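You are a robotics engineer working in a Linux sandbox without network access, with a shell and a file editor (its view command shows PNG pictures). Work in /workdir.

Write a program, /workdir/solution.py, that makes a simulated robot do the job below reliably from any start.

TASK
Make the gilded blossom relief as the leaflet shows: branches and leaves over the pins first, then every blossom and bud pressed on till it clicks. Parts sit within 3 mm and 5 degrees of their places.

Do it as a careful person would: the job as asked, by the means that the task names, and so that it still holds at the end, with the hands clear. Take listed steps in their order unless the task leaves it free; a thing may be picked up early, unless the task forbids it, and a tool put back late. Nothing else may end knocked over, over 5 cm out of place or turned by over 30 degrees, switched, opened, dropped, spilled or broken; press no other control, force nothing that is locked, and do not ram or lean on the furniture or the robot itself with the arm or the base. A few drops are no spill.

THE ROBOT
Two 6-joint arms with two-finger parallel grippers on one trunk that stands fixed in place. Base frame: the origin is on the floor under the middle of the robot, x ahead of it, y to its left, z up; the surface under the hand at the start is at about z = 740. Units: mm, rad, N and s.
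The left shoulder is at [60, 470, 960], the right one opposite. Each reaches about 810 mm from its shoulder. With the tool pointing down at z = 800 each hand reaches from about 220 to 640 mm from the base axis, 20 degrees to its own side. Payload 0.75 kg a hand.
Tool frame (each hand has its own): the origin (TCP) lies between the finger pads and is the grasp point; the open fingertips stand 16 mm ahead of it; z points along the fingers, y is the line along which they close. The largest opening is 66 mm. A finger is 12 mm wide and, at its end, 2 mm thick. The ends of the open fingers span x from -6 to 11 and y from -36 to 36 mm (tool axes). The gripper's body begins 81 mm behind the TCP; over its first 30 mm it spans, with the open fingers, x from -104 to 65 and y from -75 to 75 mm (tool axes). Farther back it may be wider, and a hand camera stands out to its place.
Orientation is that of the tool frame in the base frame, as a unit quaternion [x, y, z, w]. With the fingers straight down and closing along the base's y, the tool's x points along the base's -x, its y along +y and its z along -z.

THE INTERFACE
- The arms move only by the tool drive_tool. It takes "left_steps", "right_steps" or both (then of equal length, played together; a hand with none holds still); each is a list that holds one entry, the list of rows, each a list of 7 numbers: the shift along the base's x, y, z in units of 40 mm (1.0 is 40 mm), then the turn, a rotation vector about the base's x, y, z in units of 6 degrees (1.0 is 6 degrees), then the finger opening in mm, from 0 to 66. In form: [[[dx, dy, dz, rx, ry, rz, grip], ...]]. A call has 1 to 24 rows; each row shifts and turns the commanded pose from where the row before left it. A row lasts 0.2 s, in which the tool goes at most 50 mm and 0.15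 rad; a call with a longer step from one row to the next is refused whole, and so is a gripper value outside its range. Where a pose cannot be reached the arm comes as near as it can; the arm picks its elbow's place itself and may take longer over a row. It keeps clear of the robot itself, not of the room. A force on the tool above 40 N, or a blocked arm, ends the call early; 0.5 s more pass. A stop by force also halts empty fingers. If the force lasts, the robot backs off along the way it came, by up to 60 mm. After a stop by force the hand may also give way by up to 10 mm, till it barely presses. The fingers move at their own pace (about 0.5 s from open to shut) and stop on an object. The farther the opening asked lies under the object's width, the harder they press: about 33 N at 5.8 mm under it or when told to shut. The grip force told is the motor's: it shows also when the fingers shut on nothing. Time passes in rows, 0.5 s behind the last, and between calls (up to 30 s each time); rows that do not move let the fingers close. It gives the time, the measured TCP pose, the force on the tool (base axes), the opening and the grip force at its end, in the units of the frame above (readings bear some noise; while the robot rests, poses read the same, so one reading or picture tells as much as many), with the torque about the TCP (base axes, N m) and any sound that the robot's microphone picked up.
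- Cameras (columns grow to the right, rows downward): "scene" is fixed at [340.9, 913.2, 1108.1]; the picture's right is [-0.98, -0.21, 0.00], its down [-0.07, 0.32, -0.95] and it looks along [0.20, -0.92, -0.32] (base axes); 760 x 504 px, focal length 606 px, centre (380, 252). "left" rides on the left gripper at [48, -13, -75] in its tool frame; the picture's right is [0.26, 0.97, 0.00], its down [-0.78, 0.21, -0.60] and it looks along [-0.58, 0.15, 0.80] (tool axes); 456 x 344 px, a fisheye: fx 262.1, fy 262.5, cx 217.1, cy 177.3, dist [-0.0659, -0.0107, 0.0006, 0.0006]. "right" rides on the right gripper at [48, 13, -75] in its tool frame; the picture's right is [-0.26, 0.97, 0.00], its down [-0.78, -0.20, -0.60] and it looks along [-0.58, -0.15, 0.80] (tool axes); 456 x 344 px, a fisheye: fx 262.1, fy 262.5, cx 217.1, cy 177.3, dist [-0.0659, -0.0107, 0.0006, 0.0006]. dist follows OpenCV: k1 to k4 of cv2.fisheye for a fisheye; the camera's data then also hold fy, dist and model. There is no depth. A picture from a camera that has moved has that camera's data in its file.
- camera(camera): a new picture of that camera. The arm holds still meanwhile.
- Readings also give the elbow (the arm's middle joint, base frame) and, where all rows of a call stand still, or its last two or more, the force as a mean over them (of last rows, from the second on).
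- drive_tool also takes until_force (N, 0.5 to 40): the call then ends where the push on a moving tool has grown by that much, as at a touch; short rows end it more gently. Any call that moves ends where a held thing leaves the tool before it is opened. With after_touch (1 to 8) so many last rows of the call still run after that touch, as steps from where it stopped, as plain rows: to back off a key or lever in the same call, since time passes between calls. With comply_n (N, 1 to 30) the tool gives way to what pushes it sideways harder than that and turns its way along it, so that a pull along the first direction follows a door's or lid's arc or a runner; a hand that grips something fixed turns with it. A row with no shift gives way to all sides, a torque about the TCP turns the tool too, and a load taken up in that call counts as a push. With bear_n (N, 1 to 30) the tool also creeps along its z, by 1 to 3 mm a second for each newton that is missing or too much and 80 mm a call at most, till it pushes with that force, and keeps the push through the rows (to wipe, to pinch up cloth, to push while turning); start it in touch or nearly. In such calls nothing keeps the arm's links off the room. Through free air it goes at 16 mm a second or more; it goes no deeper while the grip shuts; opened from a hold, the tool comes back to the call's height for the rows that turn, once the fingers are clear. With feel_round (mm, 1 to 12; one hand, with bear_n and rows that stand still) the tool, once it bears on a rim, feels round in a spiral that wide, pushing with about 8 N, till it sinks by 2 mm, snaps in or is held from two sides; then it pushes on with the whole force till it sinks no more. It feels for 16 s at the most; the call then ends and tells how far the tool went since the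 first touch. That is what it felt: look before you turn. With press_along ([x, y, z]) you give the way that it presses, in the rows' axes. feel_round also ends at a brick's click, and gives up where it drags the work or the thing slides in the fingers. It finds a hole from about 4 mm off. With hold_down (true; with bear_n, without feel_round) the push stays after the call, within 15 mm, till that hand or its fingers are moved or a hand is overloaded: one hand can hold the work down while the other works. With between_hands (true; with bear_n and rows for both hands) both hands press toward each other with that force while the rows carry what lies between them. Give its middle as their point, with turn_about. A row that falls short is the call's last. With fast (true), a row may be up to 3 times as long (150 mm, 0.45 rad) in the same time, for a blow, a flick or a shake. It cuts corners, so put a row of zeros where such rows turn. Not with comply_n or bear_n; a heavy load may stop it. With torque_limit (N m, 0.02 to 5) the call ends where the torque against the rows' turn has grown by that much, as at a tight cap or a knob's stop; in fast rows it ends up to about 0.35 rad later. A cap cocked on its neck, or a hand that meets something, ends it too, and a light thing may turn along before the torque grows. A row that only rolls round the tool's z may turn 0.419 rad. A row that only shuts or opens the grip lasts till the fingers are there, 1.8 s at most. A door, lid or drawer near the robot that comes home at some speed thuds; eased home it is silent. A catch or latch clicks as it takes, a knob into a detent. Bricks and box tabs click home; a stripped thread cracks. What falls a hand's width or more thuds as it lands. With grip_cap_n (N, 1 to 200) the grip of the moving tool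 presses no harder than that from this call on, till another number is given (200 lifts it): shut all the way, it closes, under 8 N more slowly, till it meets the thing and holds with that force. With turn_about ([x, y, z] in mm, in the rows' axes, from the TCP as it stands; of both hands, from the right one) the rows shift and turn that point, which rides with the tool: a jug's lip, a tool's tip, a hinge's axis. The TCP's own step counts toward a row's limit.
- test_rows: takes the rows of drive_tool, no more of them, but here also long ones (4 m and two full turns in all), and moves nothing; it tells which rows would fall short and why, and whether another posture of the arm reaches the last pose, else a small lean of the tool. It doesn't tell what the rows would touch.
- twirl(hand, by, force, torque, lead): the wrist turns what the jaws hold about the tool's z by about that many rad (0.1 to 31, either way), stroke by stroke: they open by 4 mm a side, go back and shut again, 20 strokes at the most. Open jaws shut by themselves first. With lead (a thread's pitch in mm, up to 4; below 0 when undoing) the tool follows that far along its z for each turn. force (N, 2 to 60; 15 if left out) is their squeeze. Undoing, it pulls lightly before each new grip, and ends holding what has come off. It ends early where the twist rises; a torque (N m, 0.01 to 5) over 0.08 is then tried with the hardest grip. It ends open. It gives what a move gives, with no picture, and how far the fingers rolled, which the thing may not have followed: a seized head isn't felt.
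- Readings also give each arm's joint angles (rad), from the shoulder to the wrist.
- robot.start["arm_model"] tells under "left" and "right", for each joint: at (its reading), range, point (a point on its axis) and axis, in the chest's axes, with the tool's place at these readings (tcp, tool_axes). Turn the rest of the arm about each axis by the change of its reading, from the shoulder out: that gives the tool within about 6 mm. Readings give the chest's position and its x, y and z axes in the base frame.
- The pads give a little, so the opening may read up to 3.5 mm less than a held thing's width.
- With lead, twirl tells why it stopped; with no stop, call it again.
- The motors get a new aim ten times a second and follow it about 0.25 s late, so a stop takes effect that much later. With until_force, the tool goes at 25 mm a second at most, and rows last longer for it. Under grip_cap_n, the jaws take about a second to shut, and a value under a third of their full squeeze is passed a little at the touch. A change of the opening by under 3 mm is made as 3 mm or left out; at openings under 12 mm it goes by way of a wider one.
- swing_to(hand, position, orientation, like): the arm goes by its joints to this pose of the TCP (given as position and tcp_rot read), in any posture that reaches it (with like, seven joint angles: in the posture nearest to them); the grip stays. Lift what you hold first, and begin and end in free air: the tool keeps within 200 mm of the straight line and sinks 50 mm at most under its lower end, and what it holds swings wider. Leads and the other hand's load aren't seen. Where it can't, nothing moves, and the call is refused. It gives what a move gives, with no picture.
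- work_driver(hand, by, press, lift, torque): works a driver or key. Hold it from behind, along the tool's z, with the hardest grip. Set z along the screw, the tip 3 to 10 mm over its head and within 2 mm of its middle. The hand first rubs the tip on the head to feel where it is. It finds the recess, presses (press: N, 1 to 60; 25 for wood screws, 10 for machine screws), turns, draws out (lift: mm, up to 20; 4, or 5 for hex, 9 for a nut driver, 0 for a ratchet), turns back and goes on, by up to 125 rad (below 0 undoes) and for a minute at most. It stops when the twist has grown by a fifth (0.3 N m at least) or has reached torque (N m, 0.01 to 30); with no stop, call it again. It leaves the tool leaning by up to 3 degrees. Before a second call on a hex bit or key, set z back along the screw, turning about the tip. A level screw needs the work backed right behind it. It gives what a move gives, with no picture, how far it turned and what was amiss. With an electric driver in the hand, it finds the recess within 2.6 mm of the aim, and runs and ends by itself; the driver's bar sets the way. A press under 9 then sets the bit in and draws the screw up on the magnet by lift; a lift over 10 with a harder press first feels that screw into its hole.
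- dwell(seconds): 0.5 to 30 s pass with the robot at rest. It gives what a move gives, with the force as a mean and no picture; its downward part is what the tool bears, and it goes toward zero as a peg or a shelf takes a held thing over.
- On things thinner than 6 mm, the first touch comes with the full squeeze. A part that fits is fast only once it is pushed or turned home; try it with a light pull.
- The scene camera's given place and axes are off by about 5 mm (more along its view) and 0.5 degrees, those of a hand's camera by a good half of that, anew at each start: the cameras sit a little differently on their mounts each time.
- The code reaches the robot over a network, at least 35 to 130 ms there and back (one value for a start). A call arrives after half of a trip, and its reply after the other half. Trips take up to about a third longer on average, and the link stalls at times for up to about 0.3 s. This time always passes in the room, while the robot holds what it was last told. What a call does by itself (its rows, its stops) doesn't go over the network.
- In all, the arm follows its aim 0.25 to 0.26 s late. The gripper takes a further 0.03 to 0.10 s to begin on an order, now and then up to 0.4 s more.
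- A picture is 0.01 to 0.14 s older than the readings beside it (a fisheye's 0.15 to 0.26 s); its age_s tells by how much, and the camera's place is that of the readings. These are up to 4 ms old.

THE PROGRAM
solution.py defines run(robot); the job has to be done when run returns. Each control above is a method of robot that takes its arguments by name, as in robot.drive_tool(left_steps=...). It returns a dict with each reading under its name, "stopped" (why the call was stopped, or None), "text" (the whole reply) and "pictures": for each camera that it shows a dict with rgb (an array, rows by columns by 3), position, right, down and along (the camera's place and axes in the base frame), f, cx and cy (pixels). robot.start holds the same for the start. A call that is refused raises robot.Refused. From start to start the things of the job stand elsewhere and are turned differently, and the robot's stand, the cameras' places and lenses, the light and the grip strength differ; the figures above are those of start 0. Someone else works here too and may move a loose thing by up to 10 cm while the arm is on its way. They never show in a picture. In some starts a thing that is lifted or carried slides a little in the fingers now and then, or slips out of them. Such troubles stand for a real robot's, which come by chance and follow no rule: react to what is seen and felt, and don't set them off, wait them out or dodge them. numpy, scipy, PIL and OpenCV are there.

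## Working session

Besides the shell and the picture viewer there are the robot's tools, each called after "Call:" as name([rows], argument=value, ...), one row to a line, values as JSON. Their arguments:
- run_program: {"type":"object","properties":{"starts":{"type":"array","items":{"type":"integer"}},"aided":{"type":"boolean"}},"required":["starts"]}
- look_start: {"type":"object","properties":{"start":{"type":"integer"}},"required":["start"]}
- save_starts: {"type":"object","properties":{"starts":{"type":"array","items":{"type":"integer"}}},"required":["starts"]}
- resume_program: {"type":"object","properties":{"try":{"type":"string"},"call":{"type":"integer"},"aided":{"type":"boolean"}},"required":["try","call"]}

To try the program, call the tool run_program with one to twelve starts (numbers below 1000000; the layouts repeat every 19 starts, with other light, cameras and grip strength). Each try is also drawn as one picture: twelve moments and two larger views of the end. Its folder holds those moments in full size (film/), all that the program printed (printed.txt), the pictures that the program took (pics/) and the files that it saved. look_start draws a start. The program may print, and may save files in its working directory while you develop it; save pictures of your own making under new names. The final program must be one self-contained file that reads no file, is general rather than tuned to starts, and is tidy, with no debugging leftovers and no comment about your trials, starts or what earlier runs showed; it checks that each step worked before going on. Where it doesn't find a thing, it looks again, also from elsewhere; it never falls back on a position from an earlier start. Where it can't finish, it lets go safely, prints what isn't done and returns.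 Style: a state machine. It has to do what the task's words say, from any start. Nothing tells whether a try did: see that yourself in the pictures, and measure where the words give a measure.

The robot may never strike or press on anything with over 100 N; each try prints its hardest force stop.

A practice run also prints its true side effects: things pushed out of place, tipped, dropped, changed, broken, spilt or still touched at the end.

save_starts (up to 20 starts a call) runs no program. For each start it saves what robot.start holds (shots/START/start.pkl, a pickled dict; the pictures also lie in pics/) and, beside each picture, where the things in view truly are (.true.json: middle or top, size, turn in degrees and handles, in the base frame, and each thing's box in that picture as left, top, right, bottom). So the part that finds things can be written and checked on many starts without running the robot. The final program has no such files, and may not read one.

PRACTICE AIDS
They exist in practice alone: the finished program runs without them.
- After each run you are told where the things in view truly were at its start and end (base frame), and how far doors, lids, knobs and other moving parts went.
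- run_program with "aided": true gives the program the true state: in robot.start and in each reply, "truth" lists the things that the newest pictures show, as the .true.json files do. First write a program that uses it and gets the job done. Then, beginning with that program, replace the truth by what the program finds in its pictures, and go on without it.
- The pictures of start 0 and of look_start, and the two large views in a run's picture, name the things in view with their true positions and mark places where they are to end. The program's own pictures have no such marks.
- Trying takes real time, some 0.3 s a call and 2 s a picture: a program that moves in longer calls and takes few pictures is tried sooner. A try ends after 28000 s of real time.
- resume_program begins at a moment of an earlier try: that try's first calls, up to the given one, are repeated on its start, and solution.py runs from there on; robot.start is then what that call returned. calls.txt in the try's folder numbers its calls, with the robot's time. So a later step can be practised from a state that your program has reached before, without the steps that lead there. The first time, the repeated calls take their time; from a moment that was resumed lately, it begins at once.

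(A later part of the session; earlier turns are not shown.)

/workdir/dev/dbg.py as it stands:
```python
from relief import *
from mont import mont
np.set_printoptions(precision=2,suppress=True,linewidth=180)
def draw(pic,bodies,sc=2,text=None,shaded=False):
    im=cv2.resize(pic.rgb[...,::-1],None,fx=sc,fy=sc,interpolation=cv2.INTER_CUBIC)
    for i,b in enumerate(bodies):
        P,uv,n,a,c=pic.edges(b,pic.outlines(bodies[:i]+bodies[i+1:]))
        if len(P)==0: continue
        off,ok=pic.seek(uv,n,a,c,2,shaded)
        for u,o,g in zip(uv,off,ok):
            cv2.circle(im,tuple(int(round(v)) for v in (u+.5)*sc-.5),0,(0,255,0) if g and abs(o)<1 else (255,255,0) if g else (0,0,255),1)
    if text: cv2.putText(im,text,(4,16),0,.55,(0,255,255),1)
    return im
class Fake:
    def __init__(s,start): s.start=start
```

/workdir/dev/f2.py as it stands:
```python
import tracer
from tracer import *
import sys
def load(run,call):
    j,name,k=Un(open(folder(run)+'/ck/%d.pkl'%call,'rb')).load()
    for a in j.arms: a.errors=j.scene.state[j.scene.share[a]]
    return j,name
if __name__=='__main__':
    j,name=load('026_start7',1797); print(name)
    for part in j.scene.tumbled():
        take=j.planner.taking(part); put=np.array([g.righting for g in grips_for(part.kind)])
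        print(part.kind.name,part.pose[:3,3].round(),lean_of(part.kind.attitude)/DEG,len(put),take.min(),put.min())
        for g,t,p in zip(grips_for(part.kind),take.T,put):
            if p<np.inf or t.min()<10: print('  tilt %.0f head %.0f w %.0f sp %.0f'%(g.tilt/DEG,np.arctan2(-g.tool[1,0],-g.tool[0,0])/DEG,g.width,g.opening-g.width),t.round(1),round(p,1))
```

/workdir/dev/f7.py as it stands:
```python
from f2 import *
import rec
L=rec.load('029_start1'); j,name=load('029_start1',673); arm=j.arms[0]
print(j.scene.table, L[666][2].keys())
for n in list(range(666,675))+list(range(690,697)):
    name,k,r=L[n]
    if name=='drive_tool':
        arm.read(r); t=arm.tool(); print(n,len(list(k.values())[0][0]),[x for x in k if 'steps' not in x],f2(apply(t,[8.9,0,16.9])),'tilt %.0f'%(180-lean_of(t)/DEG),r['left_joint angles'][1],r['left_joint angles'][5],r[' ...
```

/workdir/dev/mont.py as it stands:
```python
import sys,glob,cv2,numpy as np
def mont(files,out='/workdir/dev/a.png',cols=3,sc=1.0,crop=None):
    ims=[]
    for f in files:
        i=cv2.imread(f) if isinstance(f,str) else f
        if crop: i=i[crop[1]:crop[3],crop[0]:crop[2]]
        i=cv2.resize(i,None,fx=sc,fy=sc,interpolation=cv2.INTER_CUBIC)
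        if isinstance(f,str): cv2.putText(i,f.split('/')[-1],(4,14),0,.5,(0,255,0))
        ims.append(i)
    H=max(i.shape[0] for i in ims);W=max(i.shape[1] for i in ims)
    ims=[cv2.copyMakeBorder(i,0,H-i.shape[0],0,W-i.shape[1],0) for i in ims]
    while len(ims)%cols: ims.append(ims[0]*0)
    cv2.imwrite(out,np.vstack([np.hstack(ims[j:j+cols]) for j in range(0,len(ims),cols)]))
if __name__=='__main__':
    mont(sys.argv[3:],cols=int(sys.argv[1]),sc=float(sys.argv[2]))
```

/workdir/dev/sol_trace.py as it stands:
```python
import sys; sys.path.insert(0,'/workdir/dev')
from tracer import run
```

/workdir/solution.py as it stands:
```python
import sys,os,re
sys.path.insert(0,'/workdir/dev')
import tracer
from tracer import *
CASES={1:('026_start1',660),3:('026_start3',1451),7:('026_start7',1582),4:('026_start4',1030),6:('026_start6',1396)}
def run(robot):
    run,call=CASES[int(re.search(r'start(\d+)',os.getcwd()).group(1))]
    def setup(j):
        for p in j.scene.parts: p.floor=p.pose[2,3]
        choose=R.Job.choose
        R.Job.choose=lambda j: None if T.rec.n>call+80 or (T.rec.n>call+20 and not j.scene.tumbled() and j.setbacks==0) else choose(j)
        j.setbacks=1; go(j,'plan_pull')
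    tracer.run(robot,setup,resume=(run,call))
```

```bash
cd /workdir/dev; sed -i "s/029_start1/030_start1/g; s/range(690,697)/range(692,699)/; s/^print(j.scene.table.*//" f7.py; python3 f7.py; python3 mont.py 3 1 ../runs/030_start1/v115.jpg ../runs/030_start1/v120.jpg ../runs/030_start1/v123.jpg
```

```text
667 1 [] [754.3 207.0 817.8] tilt 56 1.052 0.237 [-6.8, 3.8, 3.0] None
668 6 [] [755.6 200.7 764.4] tilt 56 1.18 0.169 [-9.8, 5.7, 3.6] None
669 3 [] [754.9 200.9 752.6] tilt 56 1.204 0.152 [-11.1, 4.3, 4.1] None
670 2 [] [754.9 201.2 751.8] tilt 56 1.206 0.15 [-10.5, 3.5, 3.6] None
671 2 [] [755.7 202.6 750.9] tilt 56 1.21 0.15 [-11.2, 3.1, 4.2] None
672 24 [] [732.3 212.4 743.1] tilt 47 1.152 0.316 [12.0, -3.9, -5.7] None
673 8 [] [719.6 216.5 743.2] tilt 43 1.122 0.403 [12.7, -5.4, -5.6] None
674 3 [] [719.9 217.2 799.5] tilt 42 1.016 0.506 [9.8, -3.8, -4.3] None
692 2 [] [757.1 202.4 759.7] tilt 56 1.197 0.187 [-10.7, 4.4, 2.6] None
693 3 [] [757.1 201.0 750.6] tilt 56 1.223 0.188 [-10.7, 5.8, 3.9] None
694 3 [] [759.0 200.2 755.0] tilt 55 1.223 0.208 [-9.7, 3.3, 1.8] None
695 2 [] [759.5 202.0 754.6] tilt 55 1.223 0.208 [8.8, -3.6, -3.5] None
696 3 [] [756.1 203.1 747.7] tilt 55 1.223 0.188 [13.9, -3.8, -2.2] None
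697 24 [] [727.6 212.7 739.5] tilt 46 1.145 0.318 [12.5, -5.6, -4.7] None
698 7 [] [718.6 216.5 739.3] tilt 43 1.124 0.384 [12.8, -5.8, -2.9] None
```

View /workdir/dev/a.png

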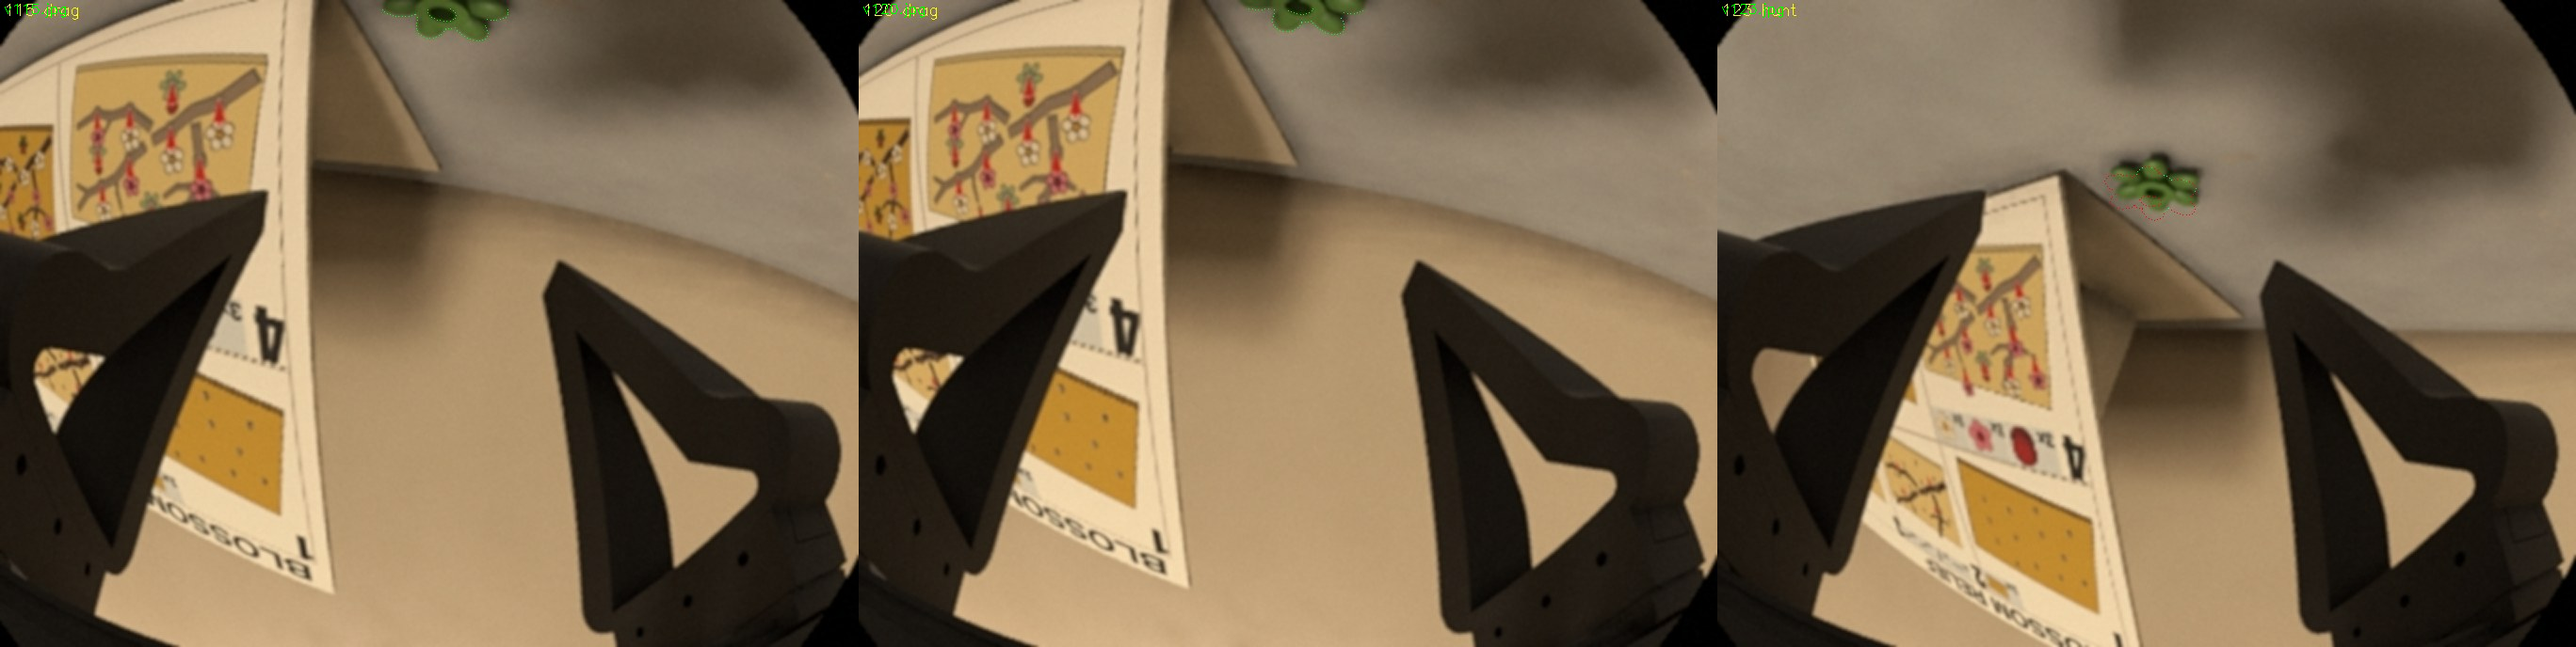

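```bash
cd /workdir/dev; sed -i 's/call+80/call+160/' ../solution.py
```

```text
(no output)
```

Call:
resume_program(try="026_start7", call=1582, aided=true)

```text
start 7: the program ran to its end; ended at 2720 s after 177 calls; force stops 1, the hardest at 56 N; side effects: none; picture: runs/031_start7/film.png
truly, at the start (base frame, mm): gilded panel middle [495.0, 49.0, 758.0], turned -89.0 degrees; thick branch middle [436.0, 299.0, 744.0], turned -121.0 degrees; long branch middle [595.0, 317.0, 744.0], turned -124.0 degrees; forked branch middle [385.0, 481.0, 744.0], turned -89.0 degrees; bent branch middle [524.0, 327.0, 744.0], turned -112.0 degrees; leaf rosette middle [677.0, 100.0, 744.0], turned -59.0 degrees; leaf rosette middle [662.0, 250.0, 744.0], turned -88.0 degrees; leaf rosette middle [695.0, 389.0, 744.0], turned -69.0 degrees; white blossom middle [409.0, -205.0, 747.0], turned -92.0 degrees; white blossom middle [519.0, -253.0, 747.0], turned -42.0 degrees; white blossom middle [703.0, -312.0, 747.0], turned -50.0 degrees; white blossom middle [430.0, -340.0, 747.0], turned 8.0 degrees; white blossom middle [650.0, -221.0, 747.0], turned 48.0 degrees; pink blossom middle [369.0, -262.0, 747.0], turned 100.0 degrees; pink blossom middle [488.0, -348.0, 747.0], turned 107.0 degrees; pink blossom middle [510.0, -141.0, 747.0], turned 132.0 degrees
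truly, at the end (base frame, mm): gilded panel middle [352.0, -43.0, 758.0], turned -86.0 degrees; thick branch middle [286.0, 34.0, 764.0], turned -86.0 degrees; long branch middle [394.0, -103.0, 764.0], turned -86.0 degrees; forked branch middle [373.0, 36.0, 764.0], turned -86.0 degrees; bent branch middle [314.0, -107.0, 764.0], turned -86.0 degrees; leaf rosette middle [357.0, -127.0, 764.0], turned -86.0 degrees; leaf rosette middle [411.0, -19.0, 764.0], turned -146.0 degrees; leaf rosette middle [262.0, -8.0, 764.0], turned 94.0 degrees; white blossom middle [407.0, -115.0, 776.0], turned -14.0 degrees; white blossom middle [314.0, -1.0, 776.0], turned -159.0 degrees; white blossom middle [402.0, 35.0, 776.0], turned -14.0 degrees; white blossom middle [299.0, -71.0, 776.0], turned 58.0 degrees; white blossom middle [275.0, 57.0, 776.0], turned 132.0 degrees; pink blossom middle [361.0, -62.0, 776.0], turned 58.0 degrees; pink blossom middle [438.0, -68.0, 776.0], turned 130.0 degrees; pink blossom middle [380.0, 84.0, 776.0], turned -158.0 degrees
calls 1759 views 310 clock 2719.4 cpu 34 wall 286
```

```bash
cd /workdir/dev; sed -i 's/\^(SEARCH|REOPEN/^(SEARCH|DRAG|REOPEN/' ev; ./ev 031_start7 | head -40
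```

```text
PICK #1582 sb1 right bud [429 -334 739] tilt 0 -> upright lean 81 w 16 cost 0.0
v286 0.96   ADDED bud [463 -293 750] lean 1 0.0 
DRAG #1666 sb0
v298 0.92   ADDED pink [328 -99 770] lean 1 20.0 panel TRUE [326 -99 767] tilt 0
PICK #1684 sb1 right pink [328 -99 760] tilt 0 -> upright lean 1 w 29 cost 8.0
v304 0.83   ADDED pink [436 -250 750] lean 1 0.0  TRUE [433 -250 747] tilt 0
```

```bash
cd /workdir/dev; grep -n "force on the tool" ../runs/031_start7/trace.txt ../runs/026_start7/trace.txt | cut -c1-200; grep -A14 "^DRAG" ../runs/031_start7/trace.txt | grep -vE "panel False" | cut -c1-150; tail -5 ../runs/031_start7/trace.txt | cut -c1-150; grep -B6 "force on the tool" ../runs/026_start7/trace.txt | cut -c1-150 | head -20
```

```text
../runs/026_start7/trace.txt:489:   #1207 drive_tool stopped in row 1 (left hand): the force on the tool passed its limit at 56 N (the readings are from after the stop); the commanded pose is now the 
DRAG #1666 t2568 sb0
  v295 refit True 0.93 89 [-0.2 1.2 0.7 -0.3 -0.4 -0.2]
HUNT #1673 t2583 sb1
  v296 fallen1 pink blossom: 0.91 67 [328 -100 20] lean 3 | 0.89 56 [330 -90 22] lean 51
  v298 fallen2 pink blossom: 0.92 189 [328 -99 19] lean 1 | 0.51 93 [339 -100 31] lean 88
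  ADDED tumbled pink blossom [328 -99 770] lean 1 floor 20.0 panel TRUE [326 -99 767] tilt 0
PLAN_PULL #1684 t2606 sb1
PICK #1684 t2606 sb1 right pink blossom [328 -99 760] tilt 0 -> upright lean 1 w 29 cost 8.0
  v299 refit True 0.95 124 [1.5 0.3 -0.0 0.2 -0.2 -0.4]
  v300 refit True 0.96 168 [0.2 0.4 0.2 -0.5 0.2 0.0]
    shut 27.4
SET_DOWN #1694 t2622 sb1
    landing [435 -250 740] n 1 tilt 1 lean 0 [0.53 -0.76 1.54 0.00 0.80 -0.61]
  v301 held 0.90 155 w27.4 [-2.3 1.2 -0.0 0.0 0.3 1.1]
    landing [435 -250 740] n 1 tilt 2 lean 0 [0.50 -0.76 1.53 0.07 0.81 0.57]
   #1752 drive_tool None ['heard: snap']
    [-3.2 0.9 41.7] [-1.5 -1.7 42.6] [-0.4 -1.8 42.8] [-0.9 1.5 39.4] [-1.4 1.5 39.1] [-1.9 -0.6 39.2] [-1.2 -0.6 39.4] [-0.0 -0.6 37.8]F0 [-1.2 -0.4 
    end[-0.7 -0.9 29.8]
CHECK #1756 t2718 sb2
  v310 check pink blossom at (20, 8) True 0.91 153 [0.0 -0.4 0.6 0.3 -0.0 -0.2]
  ADDED tumbled pink blossom [252 127 742] lean 177 floor -1.8  TRUE [251 128 747] tilt 180
PLAN_PULL #1192 t1813 sb7
PICK #1192 t1813 sb7 left pink blossom [252 127 739] tilt 38 -> upright lean 177 w 29 cost 4.9
  v210 refit True 0.93 95 [1.0 1.4 -0.5 -1.6 0.4 -0.3]
  v211 refit True 0.94 131 [0.9 1.0 -0.2 0.4 0.2 0.4]
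    shut 0.0
   #1207 drive_tool stopped in row 1 (left hand): the force on the tool passed its limit at 56 N (the readings are from after the stop); the commanded
```

```bash
cd /workdir/dev; ls ../runs/031_start7 | grep -v '^v[0-9]' | tr '\n' ' '; ls ../runs/031_start7/film; cat truth.py | head -30; cp sol_trace.py ../solution.py; cp -r src src_031
```

```text
calls.txt ck film film.png fits.pkl log.pkl pics printed.txt solution.py trace.txt 00_0s.png
01_57s.png
02_153s.png
03_240s.png
04_380s.png
05_723s.png
06_895s.png
07_1226s.png
08_1521s.png
09_1885s.png
10_2583s.png
11_2720s.png
import pickle,json
from dbg import *
OFF={'thick branch':(-80,-60.5),'long branch':(66,39),'forked branch':(-78.5,25.5),'bent branch':(59,-44.5)}
BY={k.name:k for k in KINDS}
def pose_of(t):
    k=BY.get(t['name']); P=flat(t['centre'][0],t['centre'][1],t['foot_top_z'][0],t['yaw']*DEG)
    return P@shift(*(k.middle-OFF[k.name]),0) if k in BRANCHES else P
def load(s):
    r=Fake(pickle.load(open(f'/workdir/shots/{s}/start.pkl','rb'))); arms=[Arm(r,h) for h in('left','right')]; sc=Scene(arms)
    tr=json.load(open(f'/workdir/shots/{s}/pics/000_scene.true.json'))['things']
    P=pose_of(tr[0]); sc.state[24:]=P[0,3],P[1,3],740,yaw_of(P); sc.panel_known=True
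    sc.parts=[Part(BY[t['name']],pose_of(t)) for t in tr[1:] if t['name'] in BY]
    return r,arms,sc
def top(sc,text='',panels=(),k=.3):
    im=np.full((int(720*k),int(1240*k),3),170,'u1'); f=lambda p:(int((620-p[1])*k),int((850-p[0])*k))
    for P,c in [(sc.panel,(40,140,200))]+[(p,(255,255,255)) for p in panels]:
        cv2.polylines(im,[np.array([f(apply(P,[u*150,v*110,0])) for u,v in((1,1),(1,-1),(-1,-1),(-1,1))])],True,c)
    for p in sc.parts:
        for x,y,r,_ in discs_of(p.kind,p.pose): cv2.circle(im,f((x,y)),max(1,int(r*k)),COLOURS[p.kind.colour][::-1],-1)
    cv2.putText(im,text,(3,14),0,.5,(0,0,0)); return im
if __name__=='__main__':
    import time; o=[]
    for s in range(19):
        r,arms,sc=load(s); G=flat(340,-25,740,-np.pi/2); o.append(top(sc,str(s),[G])); pl=Planner(sc,arms); t=time.time()
        pk={p:pl.costs(p.kind,p.pose,p) for p in sc.parts}; sc.state[24:]=340,-25,740,-np.pi/2; sc.parts=[]
        if s==0:
            pt={q:pl.costs(q.kind,G@q.pose,q,STEEPEST_FITTING) for q in sc.places}
            print([(str(q)[:2],round(c.min()),int(np.degrees(GRIPS[q.kind][c.argmin()%c.shape[1]].tilt)+.5)) for q,c in pt.items()])
        print(s,' '.join('%s:%.0f/%.0f'%(p.kind.name[:2],c.min(),min((c+pt[q]).min() for q in pt if q.kind is p.kind)) for p,c in pk.items()),'%.1fs'%(time.time()-t))
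    mont(o,cols=4)
```

Call:
run_program(starts=[40,41,42,43,44,45,46,47,48,49,50,51], aided=true)

```text
start 40: the program ran to its end; ended at 1389 s after 1197 calls; force stops 0; side effects: none; picture: runs/032_start40/film.png
truly, at the start (base frame, mm): gilded panel middle [550.0, 16.0, 758.0], turned -92.0 degrees; thick branch middle [382.0, 278.0, 744.0], turned -149.0 degrees; long branch middle [622.0, 291.0, 744.0], turned -122.0 degrees; forked branch middle [441.0, 474.0, 744.0], turned -100.0 degrees; bent branch middle [510.0, 308.0, 744.0], turned -85.0 degrees; leaf rosette middle [696.0, 215.0, 744.0], turned -89.0 degrees; leaf rosette middle [686.0, 289.0, 744.0], turned -63.0 degrees; leaf rosette middle [680.0, 388.0, 744.0], turned -32.0 degrees; white blossom middle [355.0, -162.0, 747.0], turned -67.0 degrees; white blossom middle [447.0, -190.0, 747.0], turned -29.0 degrees; white blossom middle [502.0, -255.0, 747.0], turned -4.0 degrees; white blossom middle [428.0, -422.0, 747.0], turned -25.0 degrees; white blossom middle [642.0, -221.0, 747.0], turned 20.0 degrees; pink blossom middle [440.0, -249.0, 747.0], turned 65.0 degrees; pink blossom middle [564.0, -309.0, 747.0], turned 107.0 degrees; pink blossom middle [576.0, -219.0, 747.0], turned 109.0 degrees
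truly, at the end (base frame, mm): gilded panel middle [537.0, 2.0, 758.0], turned -91.0 degrees; thick branch middle [478.0, 83.0, 764.0], turned -91.0 degrees; long branch middle [574.0, -62.0, 764.0], turned -91.0 degrees; forked branch middle [563.0, 79.0, 764.0], turned -91.0 degrees; bent branch middle [493.0, -58.0, 764.0], turned -91.0 degrees; leaf rosette middle [534.0, -83.0, 764.0], turned -151.0 degrees; leaf rosette middle [596.0, 20.0, 764.0], turned -92.0 degrees; leaf rosette middle [450.0, 43.0, 764.0], turned -150.0 degrees; white blossom middle [503.0, 47.0, 776.0], turned -19.0 degrees; white blossom middle [585.0, -74.0, 776.0], turned 53.0 degrees; white blossom middle [469.0, 108.0, 776.0], turned 54.0 degrees; white blossom middle [481.0, -22.0, 776.0], turned 53.0 degrees; white blossom middle [593.0, 76.0, 776.0], turned 52.0 degrees; pink blossom middle [485.0, -87.0, 776.0], turned 124.0 degrees; pink blossom middle [621.0, -30.0, 776.0], turned 125.0 degrees; pink blossom middle [533.0, 90.0, 776.0], turned 123.0 degrees
The relief is made.
calls 1197 views 179 clock 1389.0 cpu 80 wall 1561

start 41: the program ran to its end; ended at 1846 s after 1312 calls; force stops 0; side effects: none; picture: runs/032_start41/film.png
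truly, at the start (base frame, mm): gilded panel middle [549.0, 2.0, 758.0], turned -90.0 degrees; thick branch middle [470.0, 272.0, 744.0], turned -101.0 degrees; long branch middle [631.0, 319.0, 744.0], turned -113.0 degrees; forked branch middle [503.0, 479.0, 744.0], turned -71.0 degrees; bent branch middle [404.0, 299.0, 744.0], turned -102.0 degrees; leaf rosette middle [634.0, 207.0, 744.0], turned -76.0 degrees; leaf rosette middle [729.0, 231.0, 744.0], turned -71.0 degrees; leaf rosette middle [674.0, 308.0, 744.0], turned -75.0 degrees; white blossom middle [341.0, -80.0, 747.0], turned -120.0 degrees; white blossom middle [532.0, -265.0, 747.0], turned -63.0 degrees; white blossom middle [687.0, -340.0, 747.0], turned -60.0 degrees; white blossom middle [396.0, -397.0, 747.0], turned -32.0 degrees; white blossom middle [644.0, -228.0, 747.0], turned 36.0 degrees; pink blossom middle [372.0, -168.0, 747.0], turned 45.0 degrees; pink blossom middle [580.0, -326.0, 747.0], turned 83.0 degrees; pink blossom middle [582.0, -206.0, 747.0], turned 122.0 degrees
truly, at the end (base frame, mm): gilded panel middle [556.0, -6.0, 758.0], turned -90.0 degrees; thick branch middle [494.0, 74.0, 764.0], turned -90.0 degrees; long branch middle [594.0, -68.0, 764.0], turned -89.0 degrees; forked branch middle [580.0, 72.0, 764.0], turned -90.0 degrees; bent branch middle [514.0, -66.0, 764.0], turned -89.0 degrees; leaf rosette middle [615.0, 15.0, 764.0], turned -148.0 degrees; leaf rosette middle [556.0, -90.0, 764.0], turned 150.0 degrees; leaf rosette middle [468.0, 33.0, 764.0], turned 151.0 degrees; white blossom middle [520.0, 39.0, 776.0], turned -90.0 degrees; white blossom middle [501.0, -31.0, 776.0], turned -18.0 degrees; white blossom middle [610.0, 70.0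, 776.0], turned -17.0 degrees; white blossom middle [606.0, -80.0, 776.0], turned 54.0 degrees; white blossom middle [484.0, 99.0, 776.0], turned 127.0 degrees; pink blossom middle [641.0, -35.0, 776.0], turned 54.0 degrees; pink blossom middle [550.0, 82.0, 776.0], turned 126.0 degrees; pink blossom middle [590.0, 120.0, 776.0], turned -162.0 degrees
The relief is made.
calls 1312 views 218 clock 1846.4 cpu 268 wall 1985

start 42: the program ran to its end; ended at 1325 s after 1055 calls; force stops 0; side effects: none; picture: runs/032_start42/film.png
truly, at the start (base frame, mm): gilded panel middle [496.0, 16.0, 758.0], turned -96.0 degrees; thick branch middle [407.0, 276.0, 744.0], turned -118.0 degrees; long branch middle [623.0, 295.0, 744.0], turned -136.0 degrees; forked branch middle [408.0, 445.0, 744.0], turned -94.0 degrees; bent branch middle [582.0, 341.0, 744.0], turned -101.0 degrees; leaf rosette middle [660.0, 167.0, 744.0], turned -67.0 degrees; leaf rosette middle [675.0, 239.0, 744.0], turned -73.0 degrees; leaf rosette middle [709.0, 382.0, 744.0], turned -25.0 degrees; white blossom middle [449.0, -183.0, 747.0], turned -91.0 degrees; white blossom middle [512.0, -266.0, 747.0], turned -64.0 degrees; white blossom middle [656.0, -364.0, 747.0], turned -33.0 degrees; white blossom middle [329.0, -276.0, 747.0], turned 10.0 degrees; white blossom middle [574.0, -262.0, 747.0], turned 33.0 degrees; pink blossom middle [449.0, -246.0, 747.0], turned 36.0 degrees; pink blossom middle [562.0, -341.0, 747.0], turned 79.0 degrees; pink blossom middle [647.0, -185.0, 747.0], turned 128.0 degrees
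truly, at the end (base frame, mm): gilded panel middle [493.0, 3.0, 758.0], turned -90.0 degrees; thick branch middle [432.0, 83.0, 764.0], turned -90.0 degrees; long branch middle [532.0, -60.0, 764.0], turned -90.0 degrees; forked branch middle [518.0, 81.0, 764.0], turned -90.0 degrees; bent branch middle [451.0, -57.0, 764.0], turned -90.0 degrees; leaf rosette middle [493.0, -82.0, 764.0], turned -149.0 degrees; leaf rosette middle [552.0, 23.0, 764.0], turned -89.0 degrees; leaf rosette middle [405.0, 42.0, 764.0], turned -149.0 degrees; white blossom middle [544.0, -72.0, 776.0], turned -18.0 degrees; white blossom middle [458.0, 48.0, 776.0], turned 54.0 degrees; white blossom middle [548.0, 78.0, 776.0], turned -16.0 degrees; white blossom middle [422.0, 108.0, 776.0], turned 127.0 degrees; pink blossom middle [501.0, -17.0, 776.0], turned 126.0 degrees; pink blossom middle [487.0, 91.0, 776.0], turned 126.0 degrees; pink blossom middle [528.0, 128.0, 776.0], turned -163.0 degrees; pink blossom middle [444.0, -87.0, 776.0], turned -91.0 degrees
The relief is made.
calls 1055 views 164 clock 1325.4 cpu 80 wall 1423

start 43: the program ran to its end; ended at 1387 s after 1138 calls; force stops 0; side effects: none; picture: runs/032_start43/film.png
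truly, at the start (base frame, mm): gilded panel middle [496.0, 37.0, 758.0], turned -83.0 degrees; thick branch middle [438.0, 298.0, 744.0], turned -114.0 degrees; long branch middle [595.0, 317.0, 744.0], turned -124.0 degrees; forked branch middle [489.0, 496.0, 744.0], turned -77.0 degrees; bent branch middle [527.0, 316.0, 744.0], turned -98.0 degrees; leaf rosette middle [669.0, 215.0, 744.0], turned -109.0 degrees; leaf rosette middle [664.0, 294.0, 744.0], turned -79.0 degrees; leaf rosette middle [724.0, 319.0, 744.0], turned -68.0 degrees; white blossom middle [319.0, -79.0, 747.0], turned -103.0 degrees; white blossom middle [511.0, -262.0, 747.0], turned -49.0 degrees; white blossom middle [711.0, -226.0, 747.0], turned -56.0 degrees; white blossom middle [320.0, -296.0, 747.0], turned -24.0 degrees; white blossom middle [649.0, -183.0, 747.0], turned 34.0 degrees; pink blossom middle [416.0, -191.0, 747.0], turned 72.0 degrees; pink blossom middle [515.0, -375.0, 747.0], turned 117.0 degrees; pink blossom middle [569.0, -198.0, 747.0], turned 123.0 degrees
truly, at the end (base frame, mm): gilded panel middle [497.0, 32.0, 758.0], turned -85.0 degrees; thick branch middle [430.0, 108.0, 764.0], turned -85.0 degrees; long branch middle [540.0, -28.0, 764.0], turned -85.0 degrees; forked branch middle [516.0, 111.0, 764.0], turned -85.0 degrees; bent branch middle [460.0, -32.0, 764.0], turned -85.0 degrees; leaf rosette middle [407.0, 64.0, 764.0], turned -144.0 degrees; leaf rosette middle [555.0, 57.0, 764.0], turned -86.0 degrees; leaf rosette middle [504.0, -53.0, 764.0], turned -145.0 degrees; white blossom middle [444.0, 3.0, 776.0], turned -86.0 degrees; white blossom middle [459.0, 74.0, 776.0], turned 61.0 degrees; pink blossom middle [454.0, -61.0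, 776.0], turned 130.0 degrees; pink blossom middle [584.0, 9.0, 776.0], turned 131.0 degrees; pink blossom middle [485.0, 120.0, 776.0], turned 130.0 degrees; pink blossom middle [523.0, 160.0, 776.0], turned -156.0 degrees; pink blossom middle [507.0, 13.0, 776.0], turned -86.0 degrees; red bud middle [407.0, 65.0, 778.0], turned -119.0 degrees
The relief is made.
calls 1138 views 177 clock 1386.7 cpu 76 wall 1534

start 44: the program ran to its end; ended at 1330 s after 1142 calls; force stops 0; side effects: none; picture: runs/032_start44/film.png
truly, at the start (base frame, mm): gilded panel middle [524.0, 9.0, 758.0], turned -92.0 degrees; thick branch middle [341.0, 263.0, 744.0], turned -97.0 degrees; long branch middle [600.0, 310.0, 744.0], turned -143.0 degrees; forked branch middle [516.0, 468.0, 744.0], turned -90.0 degrees; bent branch middle [533.0, 282.0, 744.0], turned -84.0 degrees; leaf rosette middle [663.0, 229.0, 744.0], turned -99.0 degrees; leaf rosette middle [690.0, 295.0, 744.0], turned -65.0 degrees; leaf rosette middle [671.0, 430.0, 744.0], turned -62.0 degrees; white blossom middle [419.0, -208.0, 747.0], turned -72.0 degrees; white blossom middle [514.0, -257.0, 747.0], turned -47.0 degrees; white blossom middle [641.0, -273.0, 747.0], turned -23.0 degrees; white blossom middle [521.0, -455.0, 747.0], turned 18.0 degrees; white blossom middle [689.0, -196.0, 747.0], turned 41.0 degrees; pink blossom middle [434.0, -289.0, 747.0], turned 40.0 degrees; pink blossom middle [444.0, -358.0, 747.0], turned 94.0 degrees; pink blossom middle [570.0, -195.0, 747.0], turned 144.0 degrees
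truly, at the end (base frame, mm): gilded panel middle [520.0, 4.0, 758.0], turned -92.0 degrees; thick branch middle [462.0, 86.0, 764.0], turned -92.0 degrees; long branch middle [556.0, -60.0, 764.0], turned -92.0 degrees; forked branch middle [548.0, 81.0, 764.0], turned -92.0 degrees; bent branch middle [475.0, -55.0, 764.0], turned -92.0 degrees; leaf rosette middle [580.0, 22.0, 764.0], turned -91.0 degrees; leaf rosette middle [516.0, -81.0, 764.0], turned -152.0 degrees; leaf rosette middle [434.0, 47.0, 764.0], turned -152.0 degrees; white blossom middle [567.0, -73.0, 776.0], turned -20.0 degrees; white blossom middle [464.0, -19.0, 776.0], turned -20.0 degrees; white blossom middle [454.0, 112.0, 776.0], turned 54.0 degrees; white blossom middle [487.0, 50.0, 776.0], turned 125.0 degrees; white blossom middle [578.0, 77.0, 776.0], turned 124.0 degrees; pink blossom middle [604.0, -29.0, 776.0], turned 125.0 degrees; pink blossom middle [467.0, -84.0, 776.0], turned -164.0 degrees; pink blossom middle [518.0, 92.0, 776.0], turned 124.0 degrees
The relief is made.
calls 1142 views 179 clock 1329.9 cpu 77 wall 1497

start 45: the program ran to its end; ended at 1375 s after 1150 calls; force stops 0; side effects: none; picture: runs/032_start45/film.png
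truly, at the start (base frame, mm): gilded panel middle [495.0, 49.0, 758.0], turned -89.0 degrees; thick branch middle [436.0, 299.0, 744.0], turned -121.0 degrees; long branch middle [595.0, 317.0, 744.0], turned -124.0 degrees; forked branch middle [385.0, 481.0, 744.0], turned -89.0 degrees; bent branch middle [524.0, 327.0, 744.0], turned -112.0 degrees; leaf rosette middle [677.0, 100.0, 744.0], turned -59.0 degrees; leaf rosette middle [662.0, 250.0, 744.0], turned -88.0 degrees; leaf rosette middle [695.0, 389.0, 744.0], turned -69.0 degrees; white blossom middle [409.0, -205.0, 747.0], turned -92.0 degrees; white blossom middle [519.0, -253.0, 747.0], turned -42.0 degrees; white blossom middle [703.0, -312.0, 747.0], turned -50.0 degrees; white blossom middle [430.0, -340.0, 747.0], turned 8.0 degrees; white blossom middle [650.0, -221.0, 747.0], turned 48.0 degrees; pink blossom middle [369.0, -262.0, 747.0], turned 100.0 degrees; pink blossom middle [488.0, -348.0, 747.0], turned 107.0 degrees; pink blossom middle [510.0, -141.0, 747.0], turned 132.0 degrees
truly, at the end (base frame, mm): gilded panel middle [495.0, 46.0, 758.0], turned -86.0 degrees; thick branch middle [430.0, 123.0, 764.0], turned -86.0 degrees; long branch middle [537.0, -14.0, 764.0], turned -86.0 degrees; forked branch middle [516.0, 125.0, 764.0], turned -86.0 degrees; bent branch middle [457.0, -17.0, 764.0], turned -86.0 degrees; leaf rosette middle [500.0, -39.0, 764.0], turned -146.0 degrees; leaf rosette middle [553.0, 69.0, 764.0], turned -86.0 degrees; leaf rosette middle [405.0, 80.0, 764.0], turned -146.0 degrees; white blossom middle [550.0, -26.0, 776.0], turned -15.0 degrees; white blossom middle [458.0, 89.0, 776.0], turned 58.0 degrees; white blossom middle [419.0,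 147.0, 776.0], turned 59.0 degrees; white blossom middle [442.0, 18.0, 776.0], turned 57.0 degrees; white blossom middle [545.0, 125.0, 776.0], turned 57.0 degrees; pink blossom middle [582.0, 22.0, 776.0], turned 130.0 degrees; pink blossom middle [484.0, 134.0, 776.0], turned -159.0 degrees; pink blossom middle [504.0, 27.0, 776.0], turned -159.0 degrees
The relief is made.
calls 1150 views 181 clock 1374.8 cpu 115 wall 1526

start 46: the program ran to its end; ended at 1310 s after 1112 calls; force stops 0; side effects: none; picture: runs/032_start46/film.png
truly, at the start (base frame, mm): gilded panel middle [491.0, 0.0, 758.0], turned -93.0 degrees; thick branch middle [329.0, 292.0, 744.0], turned -143.0 degrees; long branch middle [610.0, 270.0, 744.0], turned -144.0 degrees; forked branch middle [469.0, 462.0, 744.0], turned -82.0 degrees; bent branch middle [476.0, 279.0, 744.0], turned -108.0 degrees; leaf rosette middle [676.0, 185.0, 744.0], turned -78.0 degrees; leaf rosette middle [707.0, 294.0, 744.0], turned -87.0 degrees; leaf rosette middle [644.0, 376.0, 744.0], turned -64.0 degrees; white blossom middle [318.0, -85.0, 747.0], turned -74.0 degrees; white blossom middle [512.0, -266.0, 747.0], turned -48.0 degrees; white blossom middle [683.0, -340.0, 747.0], turned -23.0 degrees; white blossom middle [311.0, -294.0, 747.0], turned 13.0 degrees; white blossom middle [652.0, -134.0, 747.0], turned 8.0 degrees; pink blossom middle [449.0, -255.0, 747.0], turned 94.0 degrees; pink blossom middle [460.0, -356.0, 747.0], turned 73.0 degrees; pink blossom middle [612.0, -205.0, 747.0], turned 105.0 degrees
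truly, at the end (base frame, mm): gilded panel middle [484.0, 1.0, 758.0], turned -101.0 degrees; thick branch middle [440.0, 92.0, 764.0], turned -101.0 degrees; long branch middle [510.0, -68.0, 764.0], turned -101.0 degrees; forked branch middle [524.0, 73.0, 764.0], turned -101.0 degrees; bent branch middle [431.0, -50.0, 764.0], turned -101.0 degrees; leaf rosette middle [468.0, -82.0, 764.0], turned -161.0 degrees; leaf rosette middle [546.0, 9.0, 764.0], turned -100.0 degrees; leaf rosette middle [406.0, 57.0, 764.0], turned -160.0 degrees; white blossom middle [459.0, 52.0, 776.0], turned -27.0 degrees; white blossom middle [520.0, -82.0, 776.0], turned 44.0 degrees; white blossom middle [435.0, 118.0, 776.0], turned 46.0 degrees; white blossom middle [426.0, -13.0, 776.0], turned 43.0 degrees; white blossom middle [553.0, 65.0, 776.0], turned 44.0 degrees; pink blossom middle [488.0, -20.0, 776.0], turned -173.0 degrees; pink blossom middle [418.0, -78.0, 776.0], turned 115.0 degrees; pink blossom middle [496.0, 89.0, 776.0], turned 115.0 degrees
The relief is made.
calls 1112 views 177 clock 1310.0 cpu 85 wall 1417

start 47: the program ran to its end; ended at 1510 s after 1290 calls; force stops 0; side effects: none; picture: runs/032_start47/film.png
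truly, at the start (base frame, mm): gilded panel middle [494.0, 41.0, 758.0], turned -95.0 degrees; thick branch middle [314.0, 287.0, 744.0], turned -86.0 degrees; long branch middle [641.0, 328.0, 744.0], turned -108.0 degrees; forked branch middle [444.0, 442.0, 744.0], turned -90.0 degrees; bent branch middle [478.0, 300.0, 744.0], turned -103.0 degrees; leaf rosette middle [677.0, 177.0, 744.0], turned -80.0 degrees; leaf rosette middle [696.0, 241.0, 744.0], turned -37.0 degrees; leaf rosette middle [728.0, 326.0, 744.0], turned -71.0 degrees; white blossom middle [325.0, -106.0, 747.0], turned -75.0 degrees; white blossom middle [425.0, -167.0, 747.0], turned -39.0 degrees; white blossom middle [629.0, -312.0, 747.0], turned -54.0 degrees; white blossom middle [466.0, -403.0, 747.0], turned 7.0 degrees; white blossom middle [655.0, -149.0, 747.0], turned 25.0 degrees; pink blossom middle [459.0, -293.0, 747.0], turned 103.0 degrees; pink blossom middle [551.0, -256.0, 747.0], turned 94.0 degrees; pink blossom middle [575.0, -172.0, 747.0], turned 127.0 degrees
truly, at the end (base frame, mm): gilded panel middle [493.0, 42.0, 758.0], turned -90.0 degrees; thick branch middle [432.0, 123.0, 764.0], turned -90.0 degrees; long branch middle [531.0, -21.0, 764.0], turned -90.0 degrees; forked branch middle [518.0, 120.0, 764.0], turned -90.0 degrees; bent branch middle [450.0, -18.0, 764.0], turned -90.0 degrees; leaf rosette middle [492.0, -43.0, 764.0], turned 30.0 degrees; leaf rosette middle [405.0, 82.0, 764.0], turned -30.0 degrees; leaf rosette middle [552.0, 62.0, 764.0], turned -90.0 degrees; white blossom middle [458.0, 88.0, 776.0], turned -18.0 degrees; white blossom middle [438.0, 18.0, 776.0], turned -18.0 degrees; white blossom middle [423.0, 148.0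, 776.0], turned 54.0 degrees; white blossom middle [542.0, -33.0, 776.0], turned 126.0 degrees; white blossom middle [548.0, 117.0, 776.0], turned 126.0 degrees; pink blossom middle [442.0, -47.0, 776.0], turned -163.0 degrees; pink blossom middle [488.0, 131.0, 776.0], turned 126.0 degrees; pink blossom middle [529.0, 167.0, 776.0], turned -161.0 degrees
The relief is made.
calls 1290 views 197 clock 1509.8 cpu 85 wall 1640

start 48: the program ran to its end; ended at 1421 s after 1213 calls; force stops 0; side effects: none; picture: runs/032_start48/film.png
truly, at the start (base frame, mm): gilded panel middle [506.0, 25.0, 758.0], turned -103.0 degrees; thick branch middle [322.0, 291.0, 744.0], turned -107.0 degrees; long branch middle [621.0, 318.0, 744.0], turned -140.0 degrees; forked branch middle [579.0, 472.0, 744.0], turned -72.0 degrees; bent branch middle [559.0, 303.0, 744.0], turned -110.0 degrees; leaf rosette middle [712.0, 207.0, 744.0], turned -106.0 degrees; leaf rosette middle [734.0, 280.0, 744.0], turned -56.0 degrees; leaf rosette middle [776.0, 375.0, 744.0], turned -4.0 degrees; white blossom middle [406.0, -192.0, 747.0], turned -88.0 degrees; white blossom middle [517.0, -263.0, 747.0], turned -56.0 degrees; white blossom middle [574.0, -339.0, 747.0], turned -47.0 degrees; white blossom middle [429.0, -422.0, 747.0], turned 0.0 degrees; white blossom middle [662.0, -243.0, 747.0], turned 24.0 degrees; pink blossom middle [456.0, -268.0, 747.0], turned 89.0 degrees; pink blossom middle [635.0, -351.0, 747.0], turned 118.0 degrees; pink blossom middle [587.0, -192.0, 747.0], turned 110.0 degrees
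truly, at the end (base frame, mm): gilded panel middle [501.0, 28.0, 758.0], turned -97.0 degrees; thick branch middle [451.0, 115.0, 764.0], turned -97.0 degrees; long branch middle [532.0, -40.0, 764.0], turned -97.0 degrees; forked branch middle [536.0, 101.0, 764.0], turned -97.0 degrees; bent branch middle [452.0, -28.0, 764.0], turned -97.0 degrees; leaf rosette middle [563.0, 40.0, 764.0], turned -38.0 degrees; leaf rosette middle [420.0, 77.0, 764.0], turned 144.0 degrees; leaf rosette middle [491.0, -57.0, 764.0], turned -100.0 degrees; white blossom middle [472.0, 76.0, 776.0], turned -24.0 degrees; white blossom middle [444.0, 9.0, 776.0], turned -25.0 degrees; white blossom middle [445.0, 140.0, 776.0], turned 49.0 degrees; white blossom middle [542.0, -53.0, 776.0], turned 120.0 degrees; white blossom middle [565.0, 96.0, 776.0], turned 47.0 degrees; pink blossom middle [441.0, -56.0, 776.0], turned -169.0 degrees; pink blossom middle [552.0, 147.0, 776.0], turned -170.0 degrees; pink blossom middle [507.0, 116.0, 776.0], turned 118.0 degrees
The relief is made.
calls 1213 views 205 clock 1421.4 cpu 93 wall 1546

start 49: the program ran to its end; ended at 1661 s after 1390 calls; force stops 12, the hardest at 47 N; side effects: none; picture: runs/032_start49/film.png
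truly, at the start (base frame, mm): gilded panel middle [559.0, 9.0, 758.0], turned -88.0 degrees; thick branch middle [307.0, 187.0, 744.0], turned -99.0 degrees; long branch middle [615.0, 318.0, 744.0], turned -145.0 degrees; forked branch middle [599.0, 494.0, 744.0], turned -103.0 degrees; bent branch middle [434.0, 259.0, 744.0], turned -71.0 degrees; leaf rosette middle [707.0, 215.0, 744.0], turned -93.0 degrees; leaf rosette middle [554.0, 377.0, 744.0], turned -36.0 degrees; leaf rosette middle [702.0, 360.0, 744.0], turned -31.0 degrees; white blossom middle [404.0, -81.0, 747.0], turned -103.0 degrees; white blossom middle [396.0, -198.0, 747.0], turned -35.0 degrees; white blossom middle [663.0, -314.0, 747.0], turned -9.0 degrees; white blossom middle [511.0, -434.0, 747.0], turned 29.0 degrees; white blossom middle [649.0, -189.0, 747.0], turned 19.0 degrees; pink blossom middle [312.0, -182.0, 747.0], turned 54.0 degrees; pink blossom middle [493.0, -349.0, 747.0], turned 107.0 degrees; pink blossom middle [584.0, -190.0, 747.0], turned 113.0 degrees
truly, at the end (base frame, mm): gilded panel middle [556.0, 3.0, 758.0], turned -91.0 degrees; thick branch middle [496.0, 85.0, 764.0], turned -91.0 degrees; long branch middle [593.0, -60.0, 764.0], turned -91.0 degrees; forked branch middle [582.0, 80.0, 764.0], turned -91.0 degrees; bent branch middle [512.0, -57.0, 764.0], turned -91.0 degrees; leaf rosette middle [554.0, -82.0, 764.0], turned 88.0 degrees; leaf rosette middle [469.0, 44.0, 764.0], turned -90.0 degrees; leaf rosette middle [615.0, 22.0, 764.0], turned -91.0 degrees; white blossom middle [487.0, 109.0, 776.0], turned -17.0 degrees; white blossom middle [501.0, -21.0, 776.0], turned -19.0 degrees; white blossom middle [612.0, 77.0, 776.0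], turned 54.0 degrees; white blossom middle [605.0, -73.0, 776.0], turned 125.0 degrees; white blossom middle [521.0, 49.0, 776.0], turned 54.0 degrees; pink blossom middle [563.0, -17.0, 776.0], turned 124.0 degrees; pink blossom middle [504.0, -86.0, 776.0], turned -163.0 degrees; pink blossom middle [593.0, 127.0, 776.0], turned -163.0 degrees
Not done, as too many tries in a row went wrong: bud at (-20, 60), bud at (-40, -87).
calls 1390 views 208 clock 1661.3 cpu 87 wall 1817

start 50: the program ran to its end; ended at 1727 s after 1095 calls; force stops 0; side effects: none; picture: runs/032_start50/film.png
truly, at the start (base frame, mm): gilded panel middle [542.0, 21.0, 758.0], turned -92.0 degrees; thick branch middle [396.0, 304.0, 744.0], turned -130.0 degrees; long branch middle [631.0, 309.0, 744.0], turned -115.0 degrees; forked branch middle [594.0, 466.0, 744.0], turned -81.0 degrees; bent branch middle [512.0, 306.0, 744.0], turned -91.0 degrees; leaf rosette middle [699.0, 138.0, 744.0], turned -87.0 degrees; leaf rosette middle [760.0, 298.0, 744.0], turned -42.0 degrees; leaf rosette middle [750.0, 387.0, 744.0], turned -57.0 degrees; white blossom middle [449.0, -211.0, 747.0], turned -91.0 degrees; white blossom middle [388.0, -171.0, 747.0], turned -83.0 degrees; white blossom middle [587.0, -338.0, 747.0], turned -32.0 degrees; white blossom middle [515.0, -382.0, 747.0], turned 5.0 degrees; white blossom middle [642.0, -225.0, 747.0], turned 36.0 degrees; pink blossom middle [444.0, -314.0, 747.0], turned 40.0 degrees; pink blossom middle [461.0, -371.0, 747.0], turned 102.0 degrees; pink blossom middle [571.0, -182.0, 747.0], turned 96.0 degrees
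truly, at the end (base frame, mm): gilded panel middle [537.0, 9.0, 758.0], turned -90.0 degrees; thick branch middle [476.0, 89.0, 764.0], turned -90.0 degrees; long branch middle [576.0, -53.0, 764.0], turned -89.0 degrees; forked branch middle [562.0, 87.0, 764.0], turned -90.0 degrees; bent branch middle [495.0, -51.0, 764.0], turned -89.0 degrees; leaf rosette middle [449.0, 48.0, 764.0], turned 150.0 degrees; leaf rosette middle [596.0, 30.0, 764.0], turned 150.0 degrees; white blossom middle [436.0, -249.0, 747.0], turned -94.0 degrees; white blossom middle [511.0, -299.0, 747.0], turned -103.0 degrees; white blossom middle [587.0, -338.0, 747.0], turned -32.0 degrees; white blossom middle [515.0, -382.0, 747.0], turned 5.0 degrees; white blossom middle [642.0, -225.0, 747.0], turned 36.0 degrees; pink blossom middle [444.0, -314.0, 747.0], turned 40.0 degrees; pink blossom middle [461.0, -371.0, 747.0], turned 102.0 degrees; pink blossom middle [512.0, -448.0, 747.0], turned 70.0 degrees; pink blossom middle [670.0, -351.0, 747.0], turned 143.0 degrees
Not done, as too many tries in a row went wrong: leaf rosette at (85, 0), bud at (-20, 60), bud at (85, 0), bud at (-40, -87), pink blossom at (-125, 36), pink blossom at (-88, -5), pink blossom at (20, 8), pink blossom at (30, 85), pink blossom at (90, -50), white blossom at (-105, -70), white blossom at (-75, 55), white blossom at (-45, -35), white blossom at (25, -55), white blossom at (75, 50).
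calls 1095 views 264 clock 1727.2 cpu 332 wall 1623

start 51: the program ran to its end; ended at 1436 s after 1153 calls; force stops 0; side effects: none; picture: runs/032_start51/film.png
truly, at the start (base frame, mm): gilded panel middle [532.0, 11.0, 758.0], turned -87.0 degrees; thick branch middle [301.0, 255.0, 744.0], turned -133.0 degrees; long branch middle [633.0, 343.0, 744.0], turned -97.0 degrees; forked branch middle [355.0, 453.0, 744.0], turned -73.0 degrees; bent branch middle [494.0, 343.0, 744.0], turned -106.0 degrees; leaf rosette middle [690.0, 172.0, 744.0], turned -71.0 degrees; leaf rosette middle [711.0, 256.0, 744.0], turned -77.0 degrees; leaf rosette middle [582.0, 250.0, 744.0], turned -13.0 degrees; white blossom middle [313.0, -88.0, 747.0], turned -113.0 degrees; white blossom middle [515.0, -270.0, 747.0], turned -64.0 degrees; white blossom middle [663.0, -266.0, 747.0], turned 9.0 degrees; white blossom middle [368.0, -383.0, 747.0], turned -3.0 degrees; white blossom middle [666.0, -208.0, 747.0], turned 71.0 degrees; pink blossom middle [394.0, -231.0, 747.0], turned 59.0 degrees; pink blossom middle [571.0, -336.0, 747.0], turned 89.0 degrees; pink blossom middle [456.0, -201.0, 747.0], turned 95.0 degrees
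truly, at the end (base frame, mm): gilded panel middle [524.0, 7.0, 758.0], turned -91.0 degrees; thick branch middle [465.0, 88.0, 764.0], turned -91.0 degrees; long branch middle [562.0, -56.0, 764.0], turned -91.0 degrees; forked branch middle [551.0, 84.0, 764.0], turned -91.0 degrees; bent branch middle [481.0, -53.0, 764.0], turned -91.0 degrees; leaf rosette middle [523.0, -78.0, 764.0], turned -147.0 degrees; leaf rosette middle [437.0, 48.0, 764.0], turned 150.0 degrees; leaf rosette middle [584.0, 26.0, 764.0], turned -31.0 degrees; white blossom middle [573.0, -69.0, 776.0], turned -91.0 degrees; white blossom middle [490.0, 53.0, 776.0], turned 54.0 degrees; white blossom middle [456.0, 113.0, 776.0], turned 126.0 degrees; white blossom middle [469.0, -17.0, 776.0], turned 53.0 degrees; white blossom middle [580.0, 81.0, 776.0], turned 126.0 degrees; pink blossom middle [473.0, -82.0, 776.0], turned 125.0 degrees; pink blossom middle [520.0, 95.0, 776.0], turned 126.0 degrees; pink blossom middle [532.0, -13.0, 776.0], turned -163.0 degrees
The relief is made.
calls 1153 views 185 clock 1436.1 cpu 94 wall 1544
```

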